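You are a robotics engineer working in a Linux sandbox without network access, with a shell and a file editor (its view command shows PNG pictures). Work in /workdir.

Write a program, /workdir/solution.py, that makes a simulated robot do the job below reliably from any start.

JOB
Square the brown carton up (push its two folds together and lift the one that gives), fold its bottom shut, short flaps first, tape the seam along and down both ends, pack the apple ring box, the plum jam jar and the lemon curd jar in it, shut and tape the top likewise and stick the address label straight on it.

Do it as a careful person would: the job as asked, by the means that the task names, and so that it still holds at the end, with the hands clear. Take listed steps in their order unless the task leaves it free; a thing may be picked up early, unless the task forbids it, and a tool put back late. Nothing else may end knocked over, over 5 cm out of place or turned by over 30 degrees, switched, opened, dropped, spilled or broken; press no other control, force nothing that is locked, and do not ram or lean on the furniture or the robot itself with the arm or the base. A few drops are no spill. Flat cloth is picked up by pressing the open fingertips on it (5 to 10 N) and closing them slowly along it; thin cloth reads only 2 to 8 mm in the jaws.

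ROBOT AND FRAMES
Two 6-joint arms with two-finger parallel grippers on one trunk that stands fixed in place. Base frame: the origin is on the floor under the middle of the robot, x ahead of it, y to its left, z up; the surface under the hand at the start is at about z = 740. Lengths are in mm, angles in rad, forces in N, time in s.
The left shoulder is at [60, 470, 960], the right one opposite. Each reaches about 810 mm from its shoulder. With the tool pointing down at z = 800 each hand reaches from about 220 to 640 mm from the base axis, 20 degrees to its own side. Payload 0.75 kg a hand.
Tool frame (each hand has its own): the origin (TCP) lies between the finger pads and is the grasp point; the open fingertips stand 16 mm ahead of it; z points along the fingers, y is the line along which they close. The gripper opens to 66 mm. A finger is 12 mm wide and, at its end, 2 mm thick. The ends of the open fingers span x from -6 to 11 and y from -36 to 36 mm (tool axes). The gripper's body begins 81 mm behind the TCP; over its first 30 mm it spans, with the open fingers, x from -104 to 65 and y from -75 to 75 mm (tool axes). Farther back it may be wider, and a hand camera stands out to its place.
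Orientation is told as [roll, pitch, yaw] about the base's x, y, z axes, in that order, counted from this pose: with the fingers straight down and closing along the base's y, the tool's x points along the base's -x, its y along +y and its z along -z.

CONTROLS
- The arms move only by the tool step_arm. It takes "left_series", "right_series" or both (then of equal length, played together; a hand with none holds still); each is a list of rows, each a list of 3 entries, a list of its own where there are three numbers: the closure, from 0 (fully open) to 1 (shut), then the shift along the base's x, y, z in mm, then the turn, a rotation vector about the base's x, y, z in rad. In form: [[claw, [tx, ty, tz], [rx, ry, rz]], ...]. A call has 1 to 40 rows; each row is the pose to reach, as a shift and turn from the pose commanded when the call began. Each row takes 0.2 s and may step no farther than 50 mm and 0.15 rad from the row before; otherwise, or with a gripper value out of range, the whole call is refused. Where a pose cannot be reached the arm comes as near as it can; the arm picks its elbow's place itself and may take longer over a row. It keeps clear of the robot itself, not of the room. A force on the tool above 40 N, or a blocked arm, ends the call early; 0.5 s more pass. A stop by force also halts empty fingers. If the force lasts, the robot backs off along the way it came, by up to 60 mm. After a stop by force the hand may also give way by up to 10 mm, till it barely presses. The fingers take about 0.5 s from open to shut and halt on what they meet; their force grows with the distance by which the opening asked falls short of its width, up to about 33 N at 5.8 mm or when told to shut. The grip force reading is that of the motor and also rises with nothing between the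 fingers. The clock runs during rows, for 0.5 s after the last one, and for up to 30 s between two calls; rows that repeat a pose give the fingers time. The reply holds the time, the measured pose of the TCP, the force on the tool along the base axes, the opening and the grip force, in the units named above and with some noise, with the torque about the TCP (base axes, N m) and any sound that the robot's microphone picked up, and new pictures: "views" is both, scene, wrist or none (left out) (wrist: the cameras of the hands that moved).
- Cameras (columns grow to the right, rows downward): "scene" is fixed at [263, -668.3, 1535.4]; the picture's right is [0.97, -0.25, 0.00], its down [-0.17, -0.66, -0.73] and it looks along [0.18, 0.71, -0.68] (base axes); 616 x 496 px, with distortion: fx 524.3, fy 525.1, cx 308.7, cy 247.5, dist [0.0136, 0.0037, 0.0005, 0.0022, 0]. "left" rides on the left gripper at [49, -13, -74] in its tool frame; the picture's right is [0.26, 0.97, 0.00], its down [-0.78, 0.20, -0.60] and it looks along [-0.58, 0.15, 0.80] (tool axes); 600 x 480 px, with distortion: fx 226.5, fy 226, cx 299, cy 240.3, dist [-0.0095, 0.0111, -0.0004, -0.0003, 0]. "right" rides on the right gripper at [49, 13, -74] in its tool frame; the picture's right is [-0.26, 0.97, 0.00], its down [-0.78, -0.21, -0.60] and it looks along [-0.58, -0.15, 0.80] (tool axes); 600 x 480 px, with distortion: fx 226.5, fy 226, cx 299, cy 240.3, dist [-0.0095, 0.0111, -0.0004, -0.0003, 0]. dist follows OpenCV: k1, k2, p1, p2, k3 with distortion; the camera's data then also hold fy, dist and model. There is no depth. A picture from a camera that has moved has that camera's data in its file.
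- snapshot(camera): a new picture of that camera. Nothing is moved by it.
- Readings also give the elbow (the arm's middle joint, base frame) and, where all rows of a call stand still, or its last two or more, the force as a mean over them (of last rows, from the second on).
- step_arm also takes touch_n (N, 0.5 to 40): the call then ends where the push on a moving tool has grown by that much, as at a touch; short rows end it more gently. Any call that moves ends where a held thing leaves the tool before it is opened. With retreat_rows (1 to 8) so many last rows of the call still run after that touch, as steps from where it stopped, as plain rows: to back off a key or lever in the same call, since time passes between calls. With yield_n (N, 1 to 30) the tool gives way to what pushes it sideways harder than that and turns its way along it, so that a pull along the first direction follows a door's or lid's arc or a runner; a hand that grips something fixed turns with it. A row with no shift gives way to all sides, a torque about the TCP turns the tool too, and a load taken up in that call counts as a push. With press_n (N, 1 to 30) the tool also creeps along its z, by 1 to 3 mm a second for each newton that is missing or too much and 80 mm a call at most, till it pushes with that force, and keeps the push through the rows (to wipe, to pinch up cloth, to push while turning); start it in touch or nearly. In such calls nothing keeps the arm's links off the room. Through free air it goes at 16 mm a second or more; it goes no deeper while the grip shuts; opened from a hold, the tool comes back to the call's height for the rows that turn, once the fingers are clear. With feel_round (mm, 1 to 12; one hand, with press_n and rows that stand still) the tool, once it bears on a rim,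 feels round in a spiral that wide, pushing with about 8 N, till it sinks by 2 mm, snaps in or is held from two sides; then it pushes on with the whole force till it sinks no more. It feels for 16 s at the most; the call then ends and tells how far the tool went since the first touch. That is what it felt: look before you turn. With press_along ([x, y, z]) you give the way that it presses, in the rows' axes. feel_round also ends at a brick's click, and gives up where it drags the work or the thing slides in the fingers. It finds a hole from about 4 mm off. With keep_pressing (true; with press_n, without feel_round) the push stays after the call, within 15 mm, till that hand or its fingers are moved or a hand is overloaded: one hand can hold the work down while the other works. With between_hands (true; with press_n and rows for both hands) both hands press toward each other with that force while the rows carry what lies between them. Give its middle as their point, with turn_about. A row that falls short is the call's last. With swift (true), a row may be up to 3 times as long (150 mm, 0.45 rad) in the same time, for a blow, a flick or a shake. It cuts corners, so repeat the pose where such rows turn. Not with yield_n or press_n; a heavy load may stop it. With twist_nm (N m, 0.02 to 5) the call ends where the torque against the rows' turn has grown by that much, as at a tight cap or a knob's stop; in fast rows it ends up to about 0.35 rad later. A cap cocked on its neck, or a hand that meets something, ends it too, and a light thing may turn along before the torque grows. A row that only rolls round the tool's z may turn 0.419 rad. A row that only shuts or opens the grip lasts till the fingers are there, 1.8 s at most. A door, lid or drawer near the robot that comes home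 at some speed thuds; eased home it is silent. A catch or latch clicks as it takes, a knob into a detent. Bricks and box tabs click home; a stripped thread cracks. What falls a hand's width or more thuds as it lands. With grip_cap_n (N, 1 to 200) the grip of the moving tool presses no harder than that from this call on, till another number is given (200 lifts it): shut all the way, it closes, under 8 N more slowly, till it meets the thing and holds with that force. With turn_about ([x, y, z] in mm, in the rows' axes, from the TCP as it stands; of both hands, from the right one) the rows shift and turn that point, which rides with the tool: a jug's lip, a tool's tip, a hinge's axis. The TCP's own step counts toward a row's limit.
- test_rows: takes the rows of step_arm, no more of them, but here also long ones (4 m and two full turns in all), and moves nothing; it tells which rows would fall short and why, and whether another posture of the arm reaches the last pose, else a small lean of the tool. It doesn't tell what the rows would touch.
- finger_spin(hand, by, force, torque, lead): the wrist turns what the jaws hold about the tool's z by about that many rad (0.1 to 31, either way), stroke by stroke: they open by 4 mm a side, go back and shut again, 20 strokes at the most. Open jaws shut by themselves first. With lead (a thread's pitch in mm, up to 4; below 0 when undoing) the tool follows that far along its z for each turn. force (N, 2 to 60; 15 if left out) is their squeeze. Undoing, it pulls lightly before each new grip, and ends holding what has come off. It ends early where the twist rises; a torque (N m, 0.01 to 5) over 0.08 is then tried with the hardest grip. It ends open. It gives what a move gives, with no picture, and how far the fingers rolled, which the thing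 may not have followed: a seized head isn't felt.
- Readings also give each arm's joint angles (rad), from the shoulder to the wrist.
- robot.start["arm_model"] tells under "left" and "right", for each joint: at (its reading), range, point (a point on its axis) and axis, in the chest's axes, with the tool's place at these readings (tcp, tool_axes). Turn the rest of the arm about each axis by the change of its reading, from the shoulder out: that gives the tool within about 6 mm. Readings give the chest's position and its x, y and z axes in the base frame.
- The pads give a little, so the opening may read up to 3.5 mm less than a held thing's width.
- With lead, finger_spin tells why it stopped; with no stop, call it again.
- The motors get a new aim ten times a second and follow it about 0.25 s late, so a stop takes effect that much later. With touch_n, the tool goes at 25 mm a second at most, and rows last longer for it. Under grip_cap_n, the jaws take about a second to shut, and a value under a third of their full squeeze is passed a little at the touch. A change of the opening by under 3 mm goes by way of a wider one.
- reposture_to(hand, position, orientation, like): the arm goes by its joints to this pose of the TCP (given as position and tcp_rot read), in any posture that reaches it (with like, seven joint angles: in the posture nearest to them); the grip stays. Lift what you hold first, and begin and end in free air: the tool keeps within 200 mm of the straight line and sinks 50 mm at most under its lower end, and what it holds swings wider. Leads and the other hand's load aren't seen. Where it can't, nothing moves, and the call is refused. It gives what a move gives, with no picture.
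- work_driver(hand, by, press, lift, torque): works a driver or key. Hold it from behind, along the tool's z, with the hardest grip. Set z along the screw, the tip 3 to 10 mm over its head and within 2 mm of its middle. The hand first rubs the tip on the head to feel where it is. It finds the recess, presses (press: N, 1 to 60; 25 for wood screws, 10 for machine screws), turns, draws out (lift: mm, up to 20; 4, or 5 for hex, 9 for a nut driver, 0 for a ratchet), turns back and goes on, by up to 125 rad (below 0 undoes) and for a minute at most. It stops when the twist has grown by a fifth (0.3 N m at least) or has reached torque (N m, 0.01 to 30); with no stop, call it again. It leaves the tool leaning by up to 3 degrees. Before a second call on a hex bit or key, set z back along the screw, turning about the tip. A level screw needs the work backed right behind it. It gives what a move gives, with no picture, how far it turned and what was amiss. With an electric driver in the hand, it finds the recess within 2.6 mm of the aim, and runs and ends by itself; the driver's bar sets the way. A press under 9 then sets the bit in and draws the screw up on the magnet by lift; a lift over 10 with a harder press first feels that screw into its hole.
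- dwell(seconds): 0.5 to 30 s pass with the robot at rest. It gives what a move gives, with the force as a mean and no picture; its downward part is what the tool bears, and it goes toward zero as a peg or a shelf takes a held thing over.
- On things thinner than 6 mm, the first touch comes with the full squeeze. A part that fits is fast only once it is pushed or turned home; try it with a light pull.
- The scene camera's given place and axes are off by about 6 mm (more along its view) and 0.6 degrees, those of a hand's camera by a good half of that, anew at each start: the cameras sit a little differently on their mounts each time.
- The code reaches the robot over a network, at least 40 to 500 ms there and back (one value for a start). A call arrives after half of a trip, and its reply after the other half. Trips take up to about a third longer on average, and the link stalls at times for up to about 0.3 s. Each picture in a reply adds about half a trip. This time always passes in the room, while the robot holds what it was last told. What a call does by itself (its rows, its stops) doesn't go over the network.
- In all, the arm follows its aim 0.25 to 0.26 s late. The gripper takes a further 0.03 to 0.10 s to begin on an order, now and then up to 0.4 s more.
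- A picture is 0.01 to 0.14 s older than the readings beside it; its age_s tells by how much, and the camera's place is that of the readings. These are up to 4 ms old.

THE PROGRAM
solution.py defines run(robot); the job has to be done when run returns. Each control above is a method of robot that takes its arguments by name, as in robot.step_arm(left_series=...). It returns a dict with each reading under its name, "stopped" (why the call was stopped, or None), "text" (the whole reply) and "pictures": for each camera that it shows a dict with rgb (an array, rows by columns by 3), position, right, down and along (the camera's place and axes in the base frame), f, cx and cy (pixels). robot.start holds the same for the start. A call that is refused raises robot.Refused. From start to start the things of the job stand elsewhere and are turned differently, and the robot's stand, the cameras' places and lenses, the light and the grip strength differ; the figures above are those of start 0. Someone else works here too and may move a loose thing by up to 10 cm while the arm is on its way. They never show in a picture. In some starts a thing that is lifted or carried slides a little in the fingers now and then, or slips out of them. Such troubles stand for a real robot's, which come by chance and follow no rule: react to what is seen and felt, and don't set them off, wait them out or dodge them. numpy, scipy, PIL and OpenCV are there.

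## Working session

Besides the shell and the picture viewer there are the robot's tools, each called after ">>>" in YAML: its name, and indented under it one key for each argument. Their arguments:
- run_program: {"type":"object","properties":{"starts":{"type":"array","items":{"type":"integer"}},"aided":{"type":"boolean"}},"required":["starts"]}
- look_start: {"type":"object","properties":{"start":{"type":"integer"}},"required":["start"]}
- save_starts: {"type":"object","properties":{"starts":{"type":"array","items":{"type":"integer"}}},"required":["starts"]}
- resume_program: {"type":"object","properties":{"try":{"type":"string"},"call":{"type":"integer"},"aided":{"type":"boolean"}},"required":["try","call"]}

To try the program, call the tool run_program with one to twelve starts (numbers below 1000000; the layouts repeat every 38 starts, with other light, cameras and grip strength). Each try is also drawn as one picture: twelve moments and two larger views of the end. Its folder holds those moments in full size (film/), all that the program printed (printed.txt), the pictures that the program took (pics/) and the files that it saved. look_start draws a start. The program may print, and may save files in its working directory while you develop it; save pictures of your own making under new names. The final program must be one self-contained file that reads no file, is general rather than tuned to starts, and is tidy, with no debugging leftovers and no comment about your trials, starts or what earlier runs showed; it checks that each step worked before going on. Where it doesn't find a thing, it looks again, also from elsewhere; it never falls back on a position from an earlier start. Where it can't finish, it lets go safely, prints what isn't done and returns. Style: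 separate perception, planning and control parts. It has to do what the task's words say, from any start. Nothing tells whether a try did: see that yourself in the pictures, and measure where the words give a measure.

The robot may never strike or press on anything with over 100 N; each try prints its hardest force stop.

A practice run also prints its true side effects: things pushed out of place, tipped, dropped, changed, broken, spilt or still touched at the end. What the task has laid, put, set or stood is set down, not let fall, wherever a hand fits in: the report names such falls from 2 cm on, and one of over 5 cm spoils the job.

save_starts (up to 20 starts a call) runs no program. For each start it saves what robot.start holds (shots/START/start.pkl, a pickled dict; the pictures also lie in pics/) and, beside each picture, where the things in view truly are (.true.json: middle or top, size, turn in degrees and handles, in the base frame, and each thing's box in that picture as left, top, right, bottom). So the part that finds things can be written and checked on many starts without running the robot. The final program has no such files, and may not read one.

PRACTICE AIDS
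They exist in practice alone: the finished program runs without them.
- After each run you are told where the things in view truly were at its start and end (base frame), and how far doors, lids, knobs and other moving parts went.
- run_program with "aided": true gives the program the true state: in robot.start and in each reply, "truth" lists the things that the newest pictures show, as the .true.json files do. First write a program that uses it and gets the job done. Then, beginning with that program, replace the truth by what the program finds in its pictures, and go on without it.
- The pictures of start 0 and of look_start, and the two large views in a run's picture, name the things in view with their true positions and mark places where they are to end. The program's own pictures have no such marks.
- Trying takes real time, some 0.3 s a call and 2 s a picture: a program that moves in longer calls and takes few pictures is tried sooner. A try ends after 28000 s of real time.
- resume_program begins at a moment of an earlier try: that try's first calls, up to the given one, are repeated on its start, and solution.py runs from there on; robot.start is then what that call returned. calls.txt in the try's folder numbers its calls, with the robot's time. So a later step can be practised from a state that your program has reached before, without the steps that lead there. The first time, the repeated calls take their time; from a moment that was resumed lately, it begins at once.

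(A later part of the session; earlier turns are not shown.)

```bash
cd /workdir; cat src/2_things.py src/3_route.py
```

```text
# =============================================================================
# Perception: things
# =============================================================================

Fit = namedtuple("Fit", "x share count")    # with the share and the count of edge points found
Kind = namedtuple("Kind", "size top yaws patches lines")


def outline(*corners, spacing=6):
    return np.vstack([dotted(corners[i - 1], corners[i], spacing) for i in range(len(corners))])


def rectangle(x0, x1, y0, y1, z, spacing=6):
    return outline((x0, y0, z), (x1, y0, z), (x1, y1, z), (x0, y1, z), spacing=spacing)


def circle(x, y, z, radius, spacing=4):
    angles = np.linspace(0, 360, int(2 * np.pi * radius / spacing), endpoint=False)
    return np.array([[*(vec(x, y, z) + radius * heading(a)), *heading(a + 90)] for a in angles])


def tints(view):
    """How well each pixel has each of the colours by which things are told apart."""
    def ramp(value, none, full):
        return np.clip((value - none) / (full - none), 0, 1)

    rgb = cv2.GaussianBlur(view.rgb, (3, 3), 0).astype(np.float32)
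    light = rgb.sum(axis=2)
    r, g, b = np.moveaxis(rgb, 2, 0) / (light + 10)
    light /= np.percentile(light[::8, ::8], 85)
    return {"green": ramp(g - r, 0.01, 0.06) * ramp(g - b, 0, 0.03),
            "purple": ramp(np.minimum(r, b) - g, 0.02, 0.08),
            "yellow": ramp(g - b, 0.17, 0.24) * ramp(r - g, 0.16, 0.11),
            "blue": ramp(b - r, 0.04, 0.12),
            "pale": ramp(light, 0.55, 0.8) * ramp(r - b, 0.15, 0.09),
            "dark": ramp(light, 0.6, 0.45) * ramp(r - b, 0.15, 0.09) * ramp(g - r, 0.09, 0.05)}


def jar(colour):
    return Kind((54, 54, 70), 810, [0], [(colour, 1.3, 0, 0, 34, 34), (colour, -0.8, 0, 0, 80, 80)],
                circle(0, 0, 810, 24.3, 3))


APPLES, JAM, CURD = GOODS = ("apple ring box", "plum jam jar", "lemon curd jar")
FLAT_CARTON, GUN, LABEL = "flat carton", "tape gun", "address label"
GUN_HEIGHT = 769.5
ROLLER = vec(139, -50.5, 0)    # the gun's axes: along the handle, away from the roller's side, across
GUN_LINES = np.vstack([circle(34, 10, 24.2, 53.6), circle(34, 10, 24.2, 36.2), circle(139, -50.5, 25.3, 12),
                       rectangle(-154.4, -26, -26.4, -5.6, 13.6, 4)])
KINDS = {    # patches: colour, weight, middle and size on the thing's top
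    JAM: jar("purple"),
    CURD: jar("yellow"),
    APPLES: Kind((115, 50, 62), 802, range(-90, 90, 6),
                 [("pale", 0.5, 0, 0, 98, 26), ("green", -0.3, 0, 0, 98, 26),
                  ("green", 0.3, 0, 21, 112, 7), ("green", 0.3, 0, -21, 112, 7)],
                 np.vstack([rectangle(-57, 57, -24.5, 24.5, 802), rectangle(-52, 52, -15.5, 15.5, 802)])),
    LABEL: Kind((114, 76, 75), 815, range(-66, 67, 6),
                [("pale", 0.5, 0, 0, 110, 72), ("dark", 0.2, 70, 0, 18, 100),
                 ("dark", 0.15, 26, 49, 100, 14), ("dark", 0.15, 26, -49, 100, 14)],
                rectangle(-57, 57, -38, 38, 815, 4)),
    GUN: Kind((307, 125, 58), 792, range(-180, 180, 6),
              [("blue", 0.5, 34, 10, 50, 50), ("blue", 0.5, -90, -16, 116, 16)],
              placed(GUN_LINES, Z * GUN_HEIGHT, np.eye(3))),
    FLAT_CARTON: Kind((370, 256, 13), 752, range(-138, -41, 3), [],
                      np.vstack([dotted((x0, y0 * side, z), (x1, y1 * side, z)) for side in (1, -1)
                                 for x0, y0, x1, y1, z in (
                                     (-187, 0, -187, 44, 751), (187, 0, 187, 48, 754),
                                     (-183, 50, -183, 124, 751), (183, 52, 183, 128, 755),
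                                     (-183, 124, -28, 124, 753), (-22, 128, 183, 128, 755),
                                     (-27.5, 50, -27.5, 124, 754), (-22.5, 52, -22.5, 128, 755))])),
}


def from_above(views, z, middle, half, grain):
    """The tints on a level square, as a mean over the views, and the points that they belong to."""
    steps = np.arange(-half, half + 1, grain)
    points = level(middle, z) + steps[:, None, None] * X + steps[None, :, None] * Y
    sums, weights = {}, 0
    for view in views:
        uv = np.float32(view.project(points))
        weight = view.sees(points) * (view.K[0, 0] / np.linalg.norm(points - view.p, axis=2)
                                      * np.clip(unit_rows(view.p - points)[..., 2], 0, 1) ** 2)
        weights = weights + weight
        for name, image in tints(view).items():
            sums[name] = sums.get(name, 0) + weight * cv2.remap(image, uv, None, cv2.INTER_LINEAR)
    return {name: total / (weights + 0.01) for name, total in sums.items()}, weights > 0, points


def best_match(layers, patches, yaws, points):
    """Place (x, y, yaw) and score of the best match of coloured patches to a view from above."""
    grain = points[1, 0, 0] - points[0, 0, 0]
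    reach = max(np.hypot(abs(x) + length / 2, abs(y) + width / 2) for _, _, x, y, length, width in patches)
    steps = np.arange(-int(reach / grain), int(reach / grain) + 1) * grain
    best = (None, -1)
    for yaw in yaws:
        u, v = (steps[:, None] * d[0] + steps[None, :] * d[1] for d in (heading(yaw), heading(yaw + 90)))
        score = 0
        for colour, weight, x, y, length, width in patches:
            kernel = (np.clip((length / 2 - abs(u - x)) / grain + 0.5, 0, 1)
                      * np.clip((width / 2 - abs(v - y)) / grain + 0.5, 0, 1))
            score = score + cv2.filter2D(layers[colour], -1, kernel * weight / kernel.sum(),
                                         borderType=cv2.BORDER_CONSTANT)
        at = np.unravel_index(score.argmax(), score.shape)
        best = max(best, (np.r_[points[at][:2], yaw], score[at]), key=lambda option: option[1])
    return best


def shades(rgb):
    """Colours on a scale on which a change of hue counts more than one of light."""
    logs = np.log(np.float32(rgb) + 12)
    light = logs.mean(axis=-1, keepdims=True)
    return 2 * logs - 1.3 * light


def slide(views, lines, panels, x, span, yaw_span):
    """The place (x, y, yaw) near x at which a model's edges lie best on the pictures' edges."""
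    steps = np.linspace(-span, span, 21)
    turns = np.linspace(-yaw_span, yaw_span, 11) if yaw_span else [0]
    shifts = (steps[:, None, None] * X + steps[None, :, None] * Y).reshape(-1, 1, 3)
    pivot, scores = level(x, 0), np.zeros((len(turns), len(shifts)))
    for view in views:
        shown = lines[view.sees(lines[:, :3], panels)]
        if len(shown) < 5:
            continue
        shown = shown[::1 + len(shown) // 200]
        along = view.project(shown[:, :3] + shown[:, 3:]) - view.project(shown[:, :3])
        slant = np.round(np.arctan2(along[:, 1], along[:, 0]) / np.radians(30)).astype(int) % 6
        image = cv2.GaussianBlur(shades(view.rgb), (0, 0), 1)
        dv, du = np.gradient(image, axis=(0, 1))
        blur = max(1, span / 14 * view.K[0, 0] / np.median(np.linalg.norm(shown[:, :3] - view.p, axis=1)))
        maps = []
        for a in range(0, 180, 30):
            edge = (np.linalg.norm(dv * cos(a) - du * sin(a), axis=2)
                    - np.linalg.norm(du * cos(a) + dv * sin(a), axis=2))
            edge = np.sqrt(np.clip(edge / 0.08, 0, 1))
            maps.append(np.pad(cv2.GaussianBlur(edge, (0, 0), blur)[1:-1, 1:-1], 1))
        for score, yaw in zip(scores, turns):
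            uv = view.project(pivot + (shown[:, :3] - pivot) @ turn(Z, yaw).T + shifts)
            uv = np.clip(np.round(uv), 0, np.array(view.rgb.shape[1::-1]) - 1).astype(int)
            score += np.array(maps)[slant, uv[..., 1], uv[..., 0]].sum(axis=1)
    i, j = np.unravel_index(scores.argmax(), scores.shape)
    return x + np.r_[shifts[j, 0, :2], turns[i], np.zeros(len(x) - 3)] if scores.any() else x


def edge_marks(view, lines, panels, reach):
    """Which of a model's edge points are in view and show as edges, with their pixels and normals."""
    offsets = np.arange(-reach - 1.5, reach + 1.6, 0.5)
    uv, across, colours, seen = view.profiles(lines[:, :3], lines[:, 3:], offsets)
    seen &= view.sees(lines[:, :3], panels)
    colours, offsets = shades(colours), offsets[2:-2]
    step = np.linalg.norm(colours[:, 4:] - colours[:, :-4], axis=2)
    shift, height = peaks(step * (1 - 0.3 * (offsets / offsets[-1]) ** 2), offsets)
    found = seen & (height > 0.06)
    return seen, found, (uv + shift[:, None] * across)[found], across[found]


def fit(views, model, start, doubt, reaches=(4, 2.5, 1.5)):
    """Fit a model, which gives edges and hiding panels for its parameters, to the pictures."""
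    def misses(x):
        points = model(x)[0][:, :3]
        return np.concatenate([((view.project(points[found]) - uv) * across).sum(axis=1) / noise
                               for view, noise, (_, found, uv, across) in zip(views, noises, marks)])

    x = start = np.asarray(start, float)
    noises = [0.5 + 0.5 * view.K[0, 0] / norm(model(x)[0][:, :3].mean(axis=0) - view.p) for view in views]
    for reach in reaches:
        marks = [edge_marks(view, *model(x), reach * noise) for view, noise in zip(views, noises)]
        x = start + doubt * least_squares(lambda d: np.r_[softened(misses(start + d * doubt) * 5 / reach), d],
                                          (x - start) / doubt, max_nfev=6).x
    count = int((np.abs(misses(x)) < 1).sum())
    return Fit(x, count / max(1, sum(seen.sum() for seen, *_ in marks)), count)


def find(views, name, middle, half, mat=None):
    """Place (x, y, yaw) of a thing that rests within half of a middle, or None."""
    def model(x):
        return placed(kind.lines, level(x, 0), turn(Z, x[2])), ()

    kind = KINDS[name]
    layers, seen, points = from_above(views, kind.top, middle, half + max(kind.size) / 2, 3 + half // 150)
    patches = kind.patches
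    if name == FLAT_CARTON:
        on_mat = (np.abs(points - mat)[..., :2] < MAT_HALF - 8).all(axis=2)
        layers["cover"] = seen * (on_mat * (1 - layers["green"]) - layers["green"])
        patches = [("cover", 1, 0, 0, 370, 254)]
    x, score = best_match(layers, patches, kind.yaws, points)
    if score < 0.45:
        return None
    x = slide(views, *model(x), x, 12, 5 * (len(kind.yaws) > 1))
    found = fit(views, model, x, vec(10, 10, 5))
    return found.x if found.share > 0.4 and found.count > 20 else None


class Carton(namedtuple("Carton", "x y yaw skew rolls bottom top")):
    """The opened carton after some quarter rolls: 0 lying, 1 bottom up, 2 lying, 3 upright.

    Each end's flaps are "open" (in line with the walls), "shut" or None (anywhere between).
    """

    LONG, SHORT, FLAP = 107.0, 81.5, 80.0    # from the middle to the walls; a flap's length

    @property
    def e(self):
        return heading(self.yaw)

    @property
    def n(self):
        return heading(self.yaw + 90)

    @property
    def middle(self):
        return vec(self.x, self.y, (850, 870.5, 850, 792)[self.rolls])

    @property
    def rim(self):
        """The middle between the creases of the upper long flaps."""
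        return self.middle + Z * 48

    @property
    def solid(self):
        lines = self.model()[0]
        local = (lines[:, :3] - self.middle) @ turn(Z, self.yaw)
        low, high = local.min(axis=0), local.max(axis=0)
        high[2] += self.FLAP * ((self.bottom if self.rolls == 1 else self.top) is None)
        return box(self.middle + turn(Z, self.yaw) @ (low + high) / 2, high - low + 4, self.yaw)

    def model(self):
        """Edges, and panels that hide edges."""
        long, short = (X, heading(90 + self.skew)) if self.rolls % 2 else (heading(self.skew), Y)
        lines, panels = [], []
        for (along, half, out, away, crease), side in itertools.product(
                ((long, self.LONG, short, self.SHORT, 48), (short, self.SHORT, long, self.LONG, 44)), (1, -1)):
            face, edge = out * side * (away + 1.5), along * (half - 4.3)
            corner = face + along * (half + 1) * side * np.sign(np.cross(along, out)[2])
            lines.append(dotted(corner - Z * 44, corner + Z * 44))
            ends = []
            for end, flaps in ((Z, self.bottom), (-Z, self.top)):
                ends.append(end * (crease + self.FLAP * (flaps == "open")))
                if flaps == "open":
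                    lines += [dotted(face + edge * k + end * (crease + 3), face + edge * k + ends[-1])
                              for k in (1, -1)]
                    lines.append(dotted(*(out * side * (away + 0.5) + edge * k + ends[-1] for k in (1, -1))))
                elif flaps == "shut":
                    lines.append(dotted(*(out * side * (away + 0.8) + edge * k + end * (crease + 2.3)
                                          for k in (1, -1))))
                    panels.append([end * crease - along * half, along * half * 2, out * side * away])
            panels.append([out * side * away - along * half + ends[1], along * half * 2, ends[0] - ends[1]])
        R = turn(Z, self.yaw) @ turn(Y, 90 * (self.rolls - 1))
        return (placed(np.vstack(lines), self.middle, R),
                np.array(panels) @ R.T + np.array([self.middle, ZERO, ZERO]))


def find_carton(views, carton, span):
    """The carton near where it is thought to be, and how well it fits the pictures."""
    def model(x):
        return Carton(*x, *carton[4:]).model()

    x = np.array(carton[:4], float)
    for reach in (span, span / 4) if span > 40 else (span,):
        x = slide(views, *model(x), x, reach, 3 + reach / 4)
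    found = fit(views, model, x, vec(10, 10, 5, 6), (5, 4, 2.5, 1.5))
    return Carton(*found.x, *carton[4:]), found


def find_in_hand(view, lines, expected):
    """Pose, in the tool frame, of a thing in the hand that took the picture, or None."""
    def pose(x):
        R = spin(np.radians(x[3:]))
        return Pose(R @ expected.p + x[:3], R @ expected.R)

    def model(x):
        return placed(placed(lines, *pose(x)), *view.tool), ()

    found = fit([view], model, np.zeros(6), vec(4, 1.5, 4, 3, 8, 3), (14, 8, 4, 2, 1.5))
    return pose(found.x) if found.share > 0.5 and found.count > 20 else None


# =============================================================================
# Planning: routes
# =============================================================================

REACH = vec(500, 450, 350, 200, 200, 110)    # mm of hand travel for a rad of each joint
STRAIGHT_WRIST = 0.22                        # nearer to a straight wrist, poses are shunned
PLATFORM = slab(-300, 195, -600, 600, 835)


class Space:
    """Clearance of one arm's postures from boxes and from the other arm."""

    def __init__(self, chain, hand_balls, boxes, other=None):
        self.chain, self.hand_balls, self.boxes, self.other = chain, hand_balls, boxes, other

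    def among(self, boxes):
        """The same arm among other boxes, with the other arm out of the way."""
        return Space(self.chain, self.hand_balls, boxes)

    def clearance(self, postures):
        middles, radii = self.chain.balls(postures, self.hand_balls)
        foot = box(level(self.chain.shoulder, 900), (170, 170, 210))
        clear = np.minimum((distances(middles[:, 7:], foot) - radii[7:]).min(axis=1),
                           (2.8 - np.atleast_2d(postures)[:, 2]) * 200)
        for thing in [PLATFORM] + self.boxes:
            clear = np.minimum(clear, (distances(middles, thing) - radii).min(axis=1))
        if self.other is not None:
            apart = np.linalg.norm(middles[:, :, None] - self.other[0], axis=3)
            clear = np.minimum(clear, (apart - radii[:, None] - self.other[1] - 10).min(axis=(1, 2)))
        return clear

    def bend_for(self, poses, margin, bends=(False, True)):
        """The first bend of the wrist (flipped or not) with which the poses can be followed, or None."""
        for flipped in bends:
            postures = trace(self.chain, poses, flipped)
            if postures is not None and self.clearance(postures).min() >= margin:
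                return flipped
        return None

    def route(self, start, end, margin, seed=0):
        """Postures to pass; the margin tapers off toward ends that have less."""
        at_ends = np.minimum(self.clearance(np.array([start, end])) - 1, margin)

        def free(a, b):
            line = np.linspace(a, b, 2 + int(length([a, b]) / 12))
            needed = [c + 0.12 * np.linalg.norm((line - q) * REACH, axis=1)
                      for c, q in zip(at_ends, (start, end))]
            return (self.clearance(line) >= np.minimum(margin, np.minimum(*needed))).all()

        if free(start, end):
            return [end]
        random = np.random.default_rng(seed)
        for spread in (50, 100, 160, 240, 300):
            shares = random.choice([0, 0, 0.25, 0.5, 0.75, 1, 1], (160, 1))
            vias = start + (end - start) * shares + random.normal(size=(160, 6)) * spread / REACH
            vias = [q for q, c in zip(vias, self.clearance(vias))
                    if c > margin and self.chain.room(q) > 0.15 and abs(q[4]) > STRAIGHT_WRIST
                    and (q[4] * start[4] > 0 or q[4] * end[4] > 0)]
            ways = [[start, a, b, end] for a, b in itertools.product(
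                [q for q in vias if free(start, q)], [q for q in vias if free(q, end)])]
            for way in sorted(ways, key=length)[:120]:
                if np.count_nonzero(np.diff(np.sign([q[4] for q in way]))) < 2 and free(*way[1:3]):
                    return way[2:] if way[1] is way[2] else way[1:]
        raise Unreachable("no free route")


def length(postures):
    return sum(norm((a - b) * REACH) for a, b in zip(postures, postures[1:]))


def trace(chain, poses, flipped, step=25):
    """Postures along straight lines through poses, or None if the arm cannot follow them."""
    line = poses[:1]
    for a, b in zip(poses, poses[1:]):
        count = 1 + int(max(norm(b.p - a.p), 150 * norm(spin_of(b.R @ a.R.T))) / step)
        line += [between(a, b, (i + 1) / count) for i in range(count)]
    postures = []
    for pose in line:
        q = chain.solve(pose, flipped)
        if (chain.room(q) < 0.05 or abs(q[4]) < STRAIGHT_WRIST
                or (postures and np.abs(q - postures[-1]).max() > 1)):
            return None
        postures.append(q)
    return np.array(postures)
```

```bash
cd /workdir; cat src/4_plan.py
```

```text
# =============================================================================
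# Planning: poses
# =============================================================================

EYE = vec(49, 0, -74)    # a hand's camera, tool frame


def viewpoint(eye, target, roll):
    """Pose that shows the target in the half of the picture that the fingers leave free."""
    z = unit(target - eye)
    y = unit(np.cross(heading(roll), z))
    R = np.column_stack([np.cross(y, z), y, z]) @ turn(Y, 10)
    return Pose(eye - R @ EYE, R)


def viewpoints(space, target, distance, tilts, sides=range(0, 360, 30), flipped=False):
    """Reachable, free postures that look at a target from several sides: (posture, pose)."""
    found = []
    for tilt, side, roll in itertools.product(tilts, sides, range(0, 360, 30)):
        eye = target + distance * (heading(side) * sin(tilt) + Z * cos(tilt))
        pose = viewpoint(eye, target, roll)
        q = space.chain.solve(pose, flipped)
        if space.chain.room(q) > 0.12 and abs(q[4]) > 0.4:
            found.append((q, pose))
    clear = space.clearance(np.array([q for q, _ in found])) if found else []
    return [option for option, c in zip(found, clear) if c > 35]


def varied(options, start, count):
    """Some of the options (posture, pose) that differ the most, in a short order."""
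    chosen = [min(options, key=lambda o: length([o[0], start]))]
    while len(chosen) < count:
        chosen.append(max(options, key=lambda o: min(norm((o[0] - c[0]) * (3, 3, 3, 1.2, 1.5, 0.7))
                                                     for c in chosen)))
    return min(itertools.permutations(chosen), key=lambda way: length([start] + [q for q, _ in way]))


class Scene:
    """What is known of the table: the mat, the loose things' places (x, y, yaw) and the carton."""

    def __init__(self, mat):
        self.mat, self.places, self.carton = mat, {}, None

    @property
    def edge(self):
        """The table's near edge."""
        return self.mat[0] - 202

    def spot(self, rolls):
        """Where the hands can work on the carton: clear of the goods, while these are on the table."""
        if not any(name in self.places for name in GOODS):
            return vec(425, -75, 0)
        return vec(max(392, self.edge + 72), -145 if rolls == 3 else -120, 0)

    @property
    def furniture(self):
        x, y, _ = self.mat
        leaflet = turn(Y, 36)
        return [slab(self.edge, 1000, -1200, y + 495, MAT), slab(self.edge, 1000, -1200, y - 430, 830),
                Box(vec(x + 205, y, TABLE) + leaflet @ vec(60, 0, 165), vec(60, 300, 165), leaflet)]

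    def solids(self, *without):
        """Boxes round everything but the named things."""
        things = [part for name, place in self.places.items() if name not in without
                  for part in (gun_parts(place) if name == GUN else [solid(name, place)])]
        return self.furniture + things + ([self.carton.solid] if self.carton and "carton" not in without else [])


def solid(name, place):
    length, width, height = KINDS[name].size
    if name == LABEL:
        return box(level(place, 777.5) + heading(place[2]) * 14, (142, 120, 75), place[2])
    return box(level(place, TABLE + height / 2), (length, width, height), place[2])


def gun_parts(place):
    gun = lying_gun(place)
    return [box(gun.p + gun.R @ middle, size, place[2]) for middle, size in
            ((vec(34, 10, -2), (100, 100, 54)), (vec(110, -32, -2), (84, 62, 54)), (vec(-88, -16, -7), (136, 24, 42)))]


def footprint(thing):
    """Points round and in the base of an upright box."""
    grid = [np.linspace(-half, half, 2 + int(half / 10)) for half in thing.half[:2]]
    return level(thing.centre, MAT + 5) + np.array(list(itertools.product(*grid, [0]))) @ thing.R.T


def apart(thing, others):
    return min((distances(footprint(thing), other).min() for other in others), default=999)


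def left_at_fold(p, u, tilt):
    """Pose of the left hand behind its fold, with the lower of its cameras over the carton."""
    R = lean(u, tilt) @ turn(Z, 180)
    return tip(p - R[:, 0] * 2 * FINGERTIP[0], R)


def at_folds(place, back, height):
    """Poses of the left and right hands behind the flat carton's folds."""
    middle, u = level(place, MAT + height), heading(place[2])
    return (left_at_fold(middle - u * (185 + back), u, 14), tip(middle + u * (185 + back), lean(-u, 40)))


def squaring_room(scene, spaces, place):
    """Balls (middles, radii) that the flat carton there and the hands at its folds fill, or None."""
    flat = solid(FLAT_CARTON, place)
    fixed = scene.solids(FLAT_CARTON, *GOODS)[1:]
    points = footprint(flat)
    if points[:, 0].min() < 205 or place[0] < scene.edge + 80 or apart(flat, fixed) < 12:
        return None
    middles, radii = [points], [np.full(len(points), 10)]
    for hand, high, low in zip(HANDS, at_folds(place, 16, 40), at_folds(place, 6, -4)):
        space = spaces[hand].among(fixed)
        postures = trace(space.chain, [high, low], False)
        if postures is None or space.clearance(postures).min() < 4:
            return None
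        balls = space.chain.balls(postures, space.hand_balls)
        middles, radii = middles + list(balls[0]), radii + [balls[1]] * len(postures)
    return np.vstack(middles), np.concatenate(radii)


def hinders(name, place, room, margin):
    return (distances(room[0], solid(name, place)) - room[1]).min() < margin


def plan_squaring(scene, spaces):
    """Where to square the carton with the least moving of things, and the room that this takes."""
    def effort(place):
        return 0 if place is now else 50 + 0.25 * norm((place - now) * (1, 1, 6))

    now, best = scene.places[FLAT_CARTON], (np.inf, None, None)
    options = [vec(x, y, yaw) for x in range(340, 500, 20) for y in range(-280, -30, 15)
               for yaw in (now[2], -104, -90, -76)]
    for place in [now] + sorted(options, key=effort):
        if effort(place) >= best[0]:
            break
        spare = [ZERO] if place is now else [vec(10, -10, 0), vec(-10, 10, 0)]
        rooms = [squaring_room(scene, spaces, place + d) for d in spare]
        if all(rooms):
            room = tuple(map(np.concatenate, zip(*rooms)))
            moves = sum(hinders(name, scene.places[name], room, 3) or in_the_way(scene, name, scene.places[name])
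                        for name in GOODS)
            best = min(best, (effort(place) + 110 * moves, place, room), key=lambda option: option[0])
    return best[1:]


def squeezing(crease, u, opened, rocked, tilts):
    """Poses at the folds, and the line between them, for a carton that rocks on a crease."""
    left = crease + 210 * (-u * cos(rocked) + Z * sin(rocked))
    right = crease + 160 * (u * cos(opened - rocked) + Z * sin(opened - rocked))
    line = unit(right - left)
    return left_at_fold(left - line * 5, u, tilts[0]), tip(right + line * 4 + Z, lean(-u, tilts[1])), line


def clamping(middle, yaw, roll, half_gap, tilt):
    """Poses of both hands at the long walls; at a roll of 0 the fingertips are side by side."""
    R = turn(Z, yaw) @ turn(Y, roll)
    return {hand: tip(middle + R[:, 1] * half_gap * side, R @ lean(-Y * side, tilt))
            for hand, side in zip(HANDS, (1, -1))}


def steeper_between(a, b):
    """A pose half way, steep enough for the wrist to stay bent."""
    p, R = between(a, b, 0.5)
    return Pose(p, turn(unit(np.cross(Z, R[:, 2])), 18) @ R)


def behind_flap(crease, inward, radius, angle):
    """Point just outside a flap that is folded inward by an angle."""
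    return crease + radius * (Z * cos(angle) + inward * sin(angle)) - 4 * (inward * cos(angle) - Z * sin(angle))


Hold = namedtuple("Hold", "tilt along cant")    # the hand's lean, its place along the box, its lean sideways
PACKING_HOLD = Hold(24, 22, 0)
HOLDS = [Hold(tilt, along, cant) for cant in (0, 12, -12, 22, -22)
         for tilt, along in ((24, 0), (24, -34), (34, -34), (44, -34))]


def grasp(name, place, toward, hold):
    """Pose that grips one of the goods by its top, leaning toward a heading."""
    R = turn(heading(toward), hold.cant) @ lean(heading(toward), hold.tilt)
    top = level(place, KINDS[name].top) + heading(toward) * hold.along * (name == APPLES)
    return Pose(top - Z * 8 - R[:, 0] * FINGERTIP[0], R)


def grasp_headings(scene, space, name, place, hold):
    """Headings with which a hand can take a thing up or set it down, the most reachable first."""
    def crowding(toward):
        postures = trace(space.chain, [moved(grasp(name, place, toward, hold), Z * z) for z in (0, 70)], False)
        if postures is None:
            return None
        clear = space.clearance(postures).min()
        spare = min(space.chain.room(q) for q in postures)
        return None if clear < 3 else -min(clear, 25) - 100 * min(spare, 0.3) + 5 * abs(postures[0, 5])

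    space = space.among(scene.solids(name))
    headings = place[2] + vec(0, 180) if name == APPLES else range(-180, 180, 20)
    scores = {toward: crowding(toward) for toward in headings}
    return sorted((toward for toward in scores if scores[toward] is not None), key=scores.get)


def in_the_way(scene, name, place):
    """Whether a thing there would hinder the work on the carton."""
    x, y, _ = scene.spot(0)
    return apart(solid(name, place), [slab(x - 150, x + 215, -900, y + 103, 900)]) < 0


def free_places(scene, name):
    """Places on the table for one of the goods, out of the way and with room round them."""
    others = scene.solids(name)[2:]
    xs, ys = np.arange(max(scene.edge + 45, 270), 640, 20), np.arange(20, scene.mat[1] + 456, 15)
    for place in itertools.product(xs, ys, range(-90, 90, 30) if name == APPLES else [0]):
        thing = solid(name, place)
        corners = footprint(thing)
        if (corners[:, 0].min() > scene.edge + 12 and corners[:, 1].max() < scene.mat[1] + 483
                and not in_the_way(scene, name, place) and apart(thing, others) > 18):
            yield vec(*place)


Move = namedtuple("Move", "hand hold start_heading place end_heading")


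def plan_move(scene, spaces, name, places):
    """How one hand can take one of the goods to the first of some places that allows it, or None."""
    ways = [(hand, hold, grasp_headings(scene, spaces[hand], name, scene.places[name], hold))
            for hold in HOLDS if name == APPLES or not hold.cant for hand in HANDS]
    ways = [way for way in ways if way[2]][:6]
    for place in places if ways else ():
        for hand, hold, starts in ways:
            ends = grasp_headings(scene, spaces[hand], name, place, hold._replace(cant=0))
            if ends:
                return Move(hand, hold, starts[0], place, ends[0])
    return None


def plan_parking(scene, spaces, name, room=None):
    """A move that takes one of the goods out of the carton's way and of a room, toward the robot."""
    def cost(place):
        return (0.3 * norm((place - scene.places[name])[:2]) + 0.3 * place[0]
                + abs(footprint(solid(name, place))[:, 1].min() - 90))

    return plan_move(scene, spaces, name, (place for place in sorted(free_places(scene, name), key=cost)
                                           if not (room and hinders(name, place, room, 10))))


def plan_relay(scene, spaces, name):
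    """A move that brings one of the goods to where the right hand, with some to spare, can take it."""
    places = sorted(free_places(scene, name), key=lambda place: norm(place[:2] - (310, 60)))
    return plan_move(scene, spaces, name, (
        place for place in places if place[0] < 480 and place[1] < 170
        and all(grasp_headings(scene, spaces[RIGHT], name, place + d, PACKING_HOLD)
                for d in (ZERO, vec(5, 5, 5), vec(0, -5, -5)))))


def in_carton(carton, name, end, side, inward, height):
    """Pose over a thing's place in the carton, tilted so that the hand passes the flaps."""
    tilt = turn(carton.n, -11 * end)
    R = tilt @ lean(carton.n * side, 24)
    resting = 749 + (KINDS[name].size[2] - 8) * cos(11) + 26 * sin(11)
    return Pose(level(carton.middle, resting + height) + carton.e * (34 - inward) * end + carton.n * 35 * side
                - R[:, 0] * FINGERTIP[0], R)


GUN_GRIP = Pose(vec(-41, -16, -6), lean(X, 45) @ turn(Z, 180))    # the tool in the gun's frame


def compose(a, b):
    return Pose(a.p + a.R @ b.p, a.R @ b.R)


def inverse(a):
    return Pose(-a.p @ a.R, a.R.T)


def lying_gun(place):
    return Pose(level(place, GUN_HEIGHT), turn(Z, place[2]))


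def gun_axes(carton, slant):
    """The gun's axes for taping toward the robot, with the handle slanted from the upright."""
    along = turn(carton.n, slant) @ -Z
    return np.column_stack([along, np.cross(-carton.n, along), -carton.n])


def label_grip(free_end, u, pitch, aside):
    """Pose that pinches the free end of a label that points along u; the hand comes from aside."""
    flat = turn(Z, aside) @ lean(u, 90) @ turn(Z, -90)
    return tip(free_end, turn(np.cross(Z, u), pitch) @ flat)
```

```bash
cd /workdir; cat src/5_control.py; cat dev/hook.py
```

```text
# =============================================================================
# Control
# =============================================================================

FRICTION = np.radians(vec(0.08, 0.66, 0.40, 0.18, 0.20, 0.15))   # by which each joint trails
SOFTNESS = np.radians(vec(0.95, 0.17, 0.12, 0.70, 0.60, 2.00))   # rad for a N m at each joint
OPENING = 66.0

Row = namedtuple("Row", "command closure goal way push")


class Arm:
    """One arm: where it is, where it was sent, and what it carries and presses with."""

    def __init__(self, body, hand, reply):
        self.body, self.hand = body, hand
        self.nominal = self.chain = Chain(hand)
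        self.mount = np.zeros(6)
        self.let_go()
        self.read(reply)
        self.closure = float(np.clip(1 - self.gap / OPENING, 0, 1))
        self.start_over()

    def read(self, reply):
        def reading(name):
            return np.array(reply[f"{self.hand}_{name}"], float)

        self.read_pose = Pose(reading("position"),
                              Rotation.from_euler("xyz", reading("tcp_rot")).as_matrix() @ DOWN)
        coarse = np.delete(reading("joint angles"), 2)
        fine = self.nominal.nearest(self.read_pose, coarse)
        self.q = fine if fine is not None and np.abs(fine - coarse).max() < 0.05 else coarse
        self.force, self.gap = reading("wrist_force"), float(reading("finger_gap"))

    def start_over(self):
        """Take the present posture as the one that was asked for."""
        self.goal, self.way, self.push, self.trim = self.q, np.zeros(6), ZERO, ZERO
        self.aim, self.command = self.pose, self.command_for(self.q, self.way, ZERO)
        self.astray = True

    def calibrate(self, errors):
        self.chain, self.mount = Chain(self.hand, errors[:6], errors[6:9]), errors[9:]
        self.aim = self.chain.pose(self.goal)

    def carry(self, mass, centre, balls=(), point=FINGERTIP[2] * Z):
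        """Note a load (kg), its covering balls and the point that presses; tool frame."""
        self.load, self.held, self.point = (mass, centre), np.reshape(balls, (-1, 4)), point

    def let_go(self):
        self.carry(0.0, ZERO)

    @property
    def pose(self):
        return self.chain.pose(self.q)

    @property
    def flipped(self):
        return bool(self.goal[4] < 0)

    @property
    def tip(self):
        p, R = self.pose
        return p + R[:, 2] * FINGERTIP[2]

    def miss(self):
        """From where the pressing point is to where it should be."""
        pose = self.pose
        return self.aim.p - pose.p + (self.aim.R - pose.R) @ self.point

    def shape(self, closure=None):
        gap = self.gap if closure is None else OPENING * (1 - closure)
        return np.vstack([gripper_balls(self.hand, gap), self.held])

    def balls(self):
        middles, radii = self.chain.balls(self.q, self.shape())
        return middles[0], radii

    def command_for(self, q, way, push):
        """Pose to command so that the soft joints come to rest at q while pressing with push."""
        elbow, wrist, p, R = self.nominal.links(q + np.vstack([np.zeros(6), np.eye(6) * 1e-5]))
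        moment = (0.97 * elbow + 0.46 * wrist + 0.115 * (wrist + R[..., 2] * 45)
                  + 0.6 * (wrist + R @ vec(-12, 0, 105)) + self.load[0] * (p + R @ self.load[1])
                  - 0.165 * elbow)
        work = 9.81 * moment[:, 2] + (p + R @ self.point) @ push
        torque = (work[1:] - work[0]) / 1e-5 / 1000
        return self.nominal.pose(q + FRICTION * way + SOFTNESS * torque)

    def go(self, *poses, push=None, closure=None, **options):
        """Move along straight lines; see Body.go."""
        return self.body.go({self.hand: list(poses)}, {self.hand: push}, {self.hand: closure}, **options)

    def shift(self, *shifts, **options):
        return self.go(*[moved(self.aim, d) for d in shifts], **options)

    def grip(self, closure, hold=4, **options):
        return self.go(self.aim, closure=closure, hold=hold, **options)

    def settle(self, tolerance=0.7, rounds=2):
        """Trim away what the model of the joints has missed."""
        for _ in range(rounds):
            if np.abs(self.miss()).max() > tolerance:
                self.trim = np.clip(self.trim + self.miss(), -20, 20)
                self.go(self.aim)


class Body:
    """Both arms and the link to the robot."""

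    def __init__(self, robot):
        self.robot, self.reply = robot, robot.start
        self.arms = {hand: Arm(self, hand, robot.start) for hand in HANDS}
        self.scene_errors = np.zeros(6)

    def take(self, reply):
        self.reply = reply
        for arm in self.arms.values():
            arm.read(reply)

    def calibrate(self, errors):
        self.scene_errors = errors["scene"]
        for hand, arm in self.arms.items():
            arm.calibrate(errors[hand])

    def other(self, arm):
        return self.arms[LEFT if arm.hand == RIGHT else RIGHT]

    def view_of(self, name, picture):
        blockers = [np.column_stack(arm.balls()) for arm in self.arms.values()]
        view = View(name, picture, np.vstack(blockers), self.arms.get(name))
        if name in self.arms:
            chain = self.arms[name].chain
            return view.corrected(np.r_[chain.offsets, chain.shoulder - Chain(name).shoulder,
                                        self.arms[name].mount])
        return view.corrected(self.scene_errors)

    def snapshot(self, name):
        self.take({**self.reply, **self.robot.snapshot(camera=name)})
        return self.view_of(name, self.reply["pictures"][name])

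    def go(self, poses, pushes=None, closures=None, step=30, least=1, hold=1, learn=None, most=25):
        """Move hands along straight lines through their poses, in step with each other.

        The pushes are reached at the end and then stay.  With learn, a mask over
        the base's axes, what is missed at the end is added to the later moves.
        """
        goals = {hand: [] for hand in poses}
        for targets in itertools.zip_longest(*poses.values()):
            legs = {}
            for hand, target in zip(poses, targets):
                arm = self.arms[hand]
                start = arm.chain.pose(goals[hand][-1] if goals[hand] else arm.goal)
                legs[hand] = start, start if target is None else moved(target, arm.trim)
            far = max(max(norm(b.p - a.p) / step, norm(spin_of(b.R @ a.R.T)) / min(0.1, step / 80))
                      for a, b in legs.values())
            count = max(int(np.ceil(far - 1e-6)), least, 1)
            for (hand, (a, b)), i in itertools.product(legs.items(), range(count)):
                arm, pose = self.arms[hand], between(a, b, (i + 1) / count)
                q = arm.chain.solve(pose, arm.flipped)
                if arm.chain.room(q) < 0 or np.abs(q - (goals[hand] or [arm.goal])[-1]).max() > 1:
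                    raise Unreachable(f"the {hand} hand cannot get to {pose.p.round()}")
                goals[hand].append(q)
        self.play(goals, pushes or {}, closures or {}, hold)
        for hand in poses:
            arm = self.arms[hand]
            arm.aim = poses[hand][-1]
            if learn is not None:
                arm.trim = np.clip(arm.trim + 0.8 * learn * arm.miss(), -most, most)

    def play(self, goals, pushes, closures, hold):
        """Send each hand through its list of postures."""
        rows = {}
        for hand, postures in goals.items():
            arm = self.arms[hand]
            push = arm.push if pushes.get(hand) is None else pushes[hand]
            closure = arm.closure if closures.get(hand) is None else closures[hand]
            rows[hand] = [Row(arm.command, arm.closure, arm.goal, arm.way, arm.push)]
            for i, q in enumerate(postures + postures[-1:] * hold):
                share, last = min(1, (i + 1) / len(postures)), rows[hand][-1]
                way = np.clip(last.way + (q - last.goal) / np.radians(0.12), -1, 1)
                force = arm.push + (push - arm.push) * share
                rows[hand].append(Row(arm.command_for(q, way, force),
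                                      arm.closure + (closure - arm.closure) * share, q, way, force))
        steps, i = list(zip(*rows.values())), 1
        while i < len(steps):
            pairs = list(zip(steps[i - 1], steps[i]))
            if any(norm(b.command.p - a.command.p) > 48
                   or norm(spin_of(b.command.R @ a.command.R.T)) > 0.145 for a, b in pairs):
                steps.insert(i, [b._replace(command=between(a.command, b.command, 0.5)) for a, b in pairs])
            else:
                i += 1
        for i in range(1, len(steps), 40):
            self.send(dict(zip(rows, zip(*steps[i:i + 40]))))

    def send(self, rows):
        series = {}
        for hand, part in rows.items():
            p, R = self.arms[hand].command
            series[hand + "_series"] = [[float(np.clip(row.closure, 0, 1)), (row.command.p - p).tolist(),
                                         spin_of(row.command.R @ R.T).tolist()] for row in part]
        self.take(self.robot.step_arm(**series))
        short = [hand for hand in rows if f"{hand} hand out of reach" in self.reply["text"]]
        for hand, part in rows.items():
            arm = self.arms[hand]
            arm.command, arm.closure, arm.goal, arm.way, arm.push = part[-1]
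            if self.reply["stopped"] or hand in short:
                arm.start_over()
        if self.reply["stopped"] or short:
            raise Stopped(self.reply["stopped"] or f"the {short[0]} hand fell short")

    def space(self, arm, boxes, closure=None):
        return Space(arm.chain, arm.shape(closure), boxes, self.other(arm).balls())

    def travel(self, arm, pose, boxes, flipped=None, closure=None, margin=25):
        """Go to a pose by a free route, with the wrist bent as it is unless told otherwise."""
        for bent in (arm.flipped, not arm.flipped) if flipped is None else (flipped,):
            end = arm.chain.solve(pose, bent)
            if arm.chain.room(end) > 0:
                break
        else:
            raise Unreachable(f"the {arm.hand} hand cannot get to {pose.p.round()}")
        for attempt in range(3):
            try:
                self.follow(arm, self.space(arm, boxes, closure).route(arm.goal, end, margin, attempt), closure)
                break
            except Stopped:
                if attempt == 2:
                    raise
        if arm.astray:
            arm.command, arm.astray = arm.command_for(arm.q, arm.way, ZERO), False
            self.swing(arm, [end], closure)
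        arm.aim, arm.trim = pose, ZERO

    def follow(self, arm, route, closure):
        pending, last = [], arm.goal
        for q in route:
            if q[4] * last[4] < 0:
                middle, reach = last[4] / (last[4] - q[4]), 0.25 / abs(last[4] - q[4])
                self.swing(arm, pending + [last + (q - last) * max(0, middle - reach)], closure)
                self.bend_over(arm, last + (q - last) * min(1, middle + reach))
                pending = []
            pending.append(q)
            last = q
        self.swing(arm, pending, closure)
        if np.abs(arm.q - last).max() > 0.2:
            arm.start_over()
            raise Stopped(f"the {arm.hand} arm did not follow its route")

    def swing(self, arm, postures, closure=None):
        """Move the joints evenly from one posture to the next."""
        goals = [arm.goal]
        for q in postures:
            line = np.linspace(goals[-1], q, 40)
            _, _, p, _ = arm.chain.links(line)
            far = np.linalg.norm(np.diff(p, axis=0), axis=1).max() * 39
            count = max(far / 36, np.abs(q - goals[-1]).max() / 0.12, norm((q - goals[-1])[3:]) / 0.14)
            goals += list(np.linspace(goals[-1], q, int(count) + 2)[1:])
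        self.play({arm.hand: goals[1:]}, {arm.hand: ZERO}, {arm.hand: closure}, 1)

    def bend_over(self, arm, q):
        """Pass the straight wrist, which rows of poses cannot be trusted to do."""
        command = arm.command_for(q, np.zeros(6), ZERO)
        try:
            self.take(self.robot.reposture_to(
                hand=arm.hand, position=command.p.tolist(), like=np.insert(q, 2, 0).tolist(),
                orientation=Rotation.from_matrix(command.R @ DOWN).as_euler("xyz").tolist()))
            arm.command, arm.goal, arm.way, arm.astray = command, q, np.zeros(6), False
        except self.robot.Refused:
            self.swing(arm, [q])
        if np.abs(arm.q - q).max() > 0.3:
            arm.start_over()
            raise Stopped(f"the {arm.hand} wrist did not bend over")


# ---------------------------------------------------------------- dev harness
import pickle,time,os,glob,copyreg
np.set_printoptions(precision=1,suppress=True,linewidth=200)
_LOG=[None]
def log(*a):
    if _LOG[0] is None: _LOG[0]=open('log.txt','w')
    print(*a,file=_LOG[0],flush=True)
class Spy:
    def __init__(s,r):
        s.r=r; s.start=r.start; s.Refused=r.Refused; s.n=0; s.T={}; s.seen=set(); s.o=r.start; s.see(r.start)
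    def see(s,o):
        if o.get('truth'): s.seen=set()
        for t in o.get('truth') or []: k=t['name'].replace('brown carton ',''); s.T[k]=t; s.seen.add(k)
        x=[l for l in o.get('text','').split('\n') if l and not l.startswith(('left_','right_','left joints','right joints','time','chest','pictures','truth','taken','stopped: None'))]
        if x and s.n: log('   txt #%d'%s.n,' | '.join(x)[:200])
        s.o={**s.o,**o}
    def __getattr__(s,k):
        if k.startswith('__'): raise AttributeError(k)
        f=getattr(s.r,k)
        def call(**a):
            try: o=f(**a)
            except s.Refused as e: log('   REFUSED',k,str(e)[:100]); raise
            s.n+=1; s.see(o); return o
        return call
def _pack(v):
    d=dict(v.__dict__); d['rgb']=cv2.imencode('.jpg',v.rgb[...,::-1],[1,98,cv2.IMWRITE_JPEG_SAMPLING_FACTOR,cv2.IMWRITE_JPEG_SAMPLING_FACTOR_444])[1]
    return {k:(tuple(x) if isinstance(x,Pose) else x) for k,x in d.items() if k!='cache'}
def unpack(d):
    v=View.__new__(View); v.__dict__.update(d); v.rgb=cv2.imdecode(d['rgb'],1)[...,::-1].copy(); v.given=Pose(*d['given']); v.cache={}
    if 'tool' in d: v.tool=Pose(*d['tool'])
    return v
import io,traceback,sys
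STOP=99; SKIP=(); VERBOSE=True; PATCH=[]
class _P(pickle.Pickler):
    def persistent_id(s,o):
        if isinstance(o,Spy): return 'robot'
        if isinstance(o,type) and globals().get(o.__name__) is o: return 'c'+o.__name__
def _dumps(o): f=io.BytesIO(); _P(f).dump(o); return f.getvalue()
def _loads(b,r):
    class U(pickle.Unpickler):
        def persistent_load(s,k): return r if k=='robot' else globals()[k[1:]]
    return U(io.BytesIO(b)).load()
def _i(v): return '['+' '.join('%.0f'%x for x in v)+']'
def _flaps(T): return ' '.join('%s=%.0f'%(k[0]+k.split()[1][0],t['now']) for k,t in sorted(T.items(),key=lambda kt:kt[0].split()[-2:]) if 'now' in t and ('flap' in k or k=='left wall'))
def _true_carton(r):
    T=r.T
    if 'brown carton' not in T or 'back wall' not in T: return None
    a,b=vec(*T['brown carton']['centre']),vec(*T['back wall']['centre']); m=(a+b)/2
    ax=vec(*T.get('front top flap',T['back wall'])['axis']); ax=ax if abs(ax[2])<.7 else vec(*T['left wall']['axis'])
    return vec(*m,wrapped(azimuth(ax),180),T['brown carton']['tilt'])
def _true_place(r,name):
    T=r.T
    if name==FLAT_CARTON:
        c=T.get('brown carton'); return c and vec(*(vec(*c['centre'])+heading(c['yaw'])*80)[:2],c['yaw'],c['centre'][2],c['tilt'])
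    t=T.get('blue tape gun' if name==GUN else name); return t and vec(*t['centre'][:2],t['yaw']+90*(name==LABEL),t['centre'][2],t['tilt'])
def run(robot):
    r=Spy(robot); job=Job(r); first=0; states={}; kept=[]; t0=time.time()
    def key(o): return (o['time'],*o['left_position'],*o['right_position'])
    if robot.start['time']>0:
        best=(25,)
        for f in sorted(glob.glob('/workdir/runs/*/state.pkl'))[::-1][:60]:
            for k,x in pickle.load(open(f,'rb')).items():
                e=np.abs(vec(*k[1:])-key(robot.start)[1:]).max()+abs(k[0]-robot.start['time'])/(1+.01*k[0])
                if e<best[0]: best=(e,f,x)
        first,r.n,T,job=_loads(best[2],r); r.T={**T,**r.T}; job.body.take(robot.start); log('restored',best[:2],first)
    depth=[0]
    def hands(): return ' '.join('%s%s m%s F%s g%.0f'%(a.hand[0],_i(a.tip),_i(a.miss()),_i(a.force),a.gap) for a in job.body.arms.values())
    def wrap(name):
        f=getattr(Job,name)
        def g(s,*a,**k):
            log('%s> %s #%d t=%.0f'%(' '*depth[0],name,r.n,r.o['time']),*[x if isinstance(x,(str,int,float)) else x.hand if isinstance(x,Arm) else _i(x) if isinstance(x,np.ndarray) else '' for x in a]); depth[0]+=1
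            try: out=f(s,*a,**k)
            finally: depth[0]-=1
            tc=_true_carton(r); log('%s< %s'%(' '*depth[0],name),out if out is not None else '',tc is not None and _i(tc),_flaps(r.T)); return out
        setattr(Job,name,g)
    for n,f in list(vars(Job).items()):
        if callable(f) and n not in('__init__','steps','travel','space','spaces','pictures','rest','tour','clamp','trim_together','set_flaps','hold_gun','label_way','look_again','look_at_carton','look_at_gun','search','carry','leave_walls','reach_for_walls') and not n.startswith('_'): wrap(n)
    def keep(tag,views,*more):
        kept.append((tag,r.n,[_pack(v) for v in views],{k:dict(t,seen=k in r.seen) for k,t in r.T.items()},*more))
        with open('views.pkl','ab') as f: pickle.dump(kept.pop(),f)
    G=globals(); _find,_fc,_fh,_go,_cal=find,find_carton,find_in_hand,Body.go,calibrate
    def find_(views,name,*a,**k):
        x=_find(views,name,*a,**k); t=_true_place(r,name)
        log('     find #%d'%r.n,name,x is not None and _i(x),'err',x is not None and t is not None and np.r_[x[:2]-t[:2],wrapped(x[2]-t[2],180)*(len(KINDS[name].yaws)>1)],'true',t is not None and _i(t))
        if len(views)<5 or name==GUN: keep('find',views,name,a,k)
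        return x
    def fc(views,c,span):
        x,f=_fc(views,c,span); t=_true_carton(r)
        log('     carton #%d'%r.n,span,_i(x[:4]),'moved',_i(np.subtract(x[:3],c[:3])),'err',t is not None and np.subtract(x[:3],t[[0,1,3]]),'share %.2f n %d'%f[1:],c[4:],_flaps(r.T))
        keep('carton',views,tuple(c),span); return x,f
    def fh(view,lines,exp):
        x=_fh(view,lines,exp); log('     in hand #%d'%r.n,x and (x.p-exp.p,np.degrees(spin_of(x.R@exp.R.T)))); keep('hand',[view],tuple(exp)); return x
    def go(s,poses,*a,**k):
        try: _go(s,poses,*a,**k)
        finally:
            fr=[f for f in traceback.extract_stack()[:-1] if f.name not in('go','shift','grip','g','clamp')][-1]
            if VERBOSE: log('       #%d %s:%d'%(r.n,fr.name[:10],fr.lineno),hands())
    def cal(views,m):
        o=_cal(views,m); log('     cal',o[1],o[2]); return o
    G.update(find=find_,find_carton=fc,find_in_hand=fh,calibrate=cal); Body.go=go
    for p in PATCH: p(job,r)
    steps=job.steps()
    for i,(what,step) in list(enumerate(steps))[first:]:
        reply=job.body.reply; job.body.reply=None; states[key(r.o)]=_dumps((i,r.n,r.T,job)); job.body.reply=reply; pickle.dump(states,open('state.pkl','wb'))
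        if i>STOP: return print('stop at',i,'#%d'%r.n)
        log('== %d %s #%d t=%.0f real=%.0f'%(i,what,r.n,r.o['time'],time.time()-t0))
        if i in SKIP: continue
        try: step()
        except (Trouble,robot.Refused) as e:
            w='/'.join('%s:%d'%(f.name,f.lineno) for f in traceback.extract_tb(e.__traceback__) if f.name not in('g','run'))
            log('FAIL',e,w); print('FAIL',i,'#%d'%r.n,str(e)[:100],w); job.pictures(job.left,job.right); return
        except Exception: log(traceback.format_exc()); print(traceback.format_exc()[-600:]); return
    log('== done #%d t=%.0f real=%.0f'%(r.n,r.o['time'],time.time()-t0)); print('done')
```

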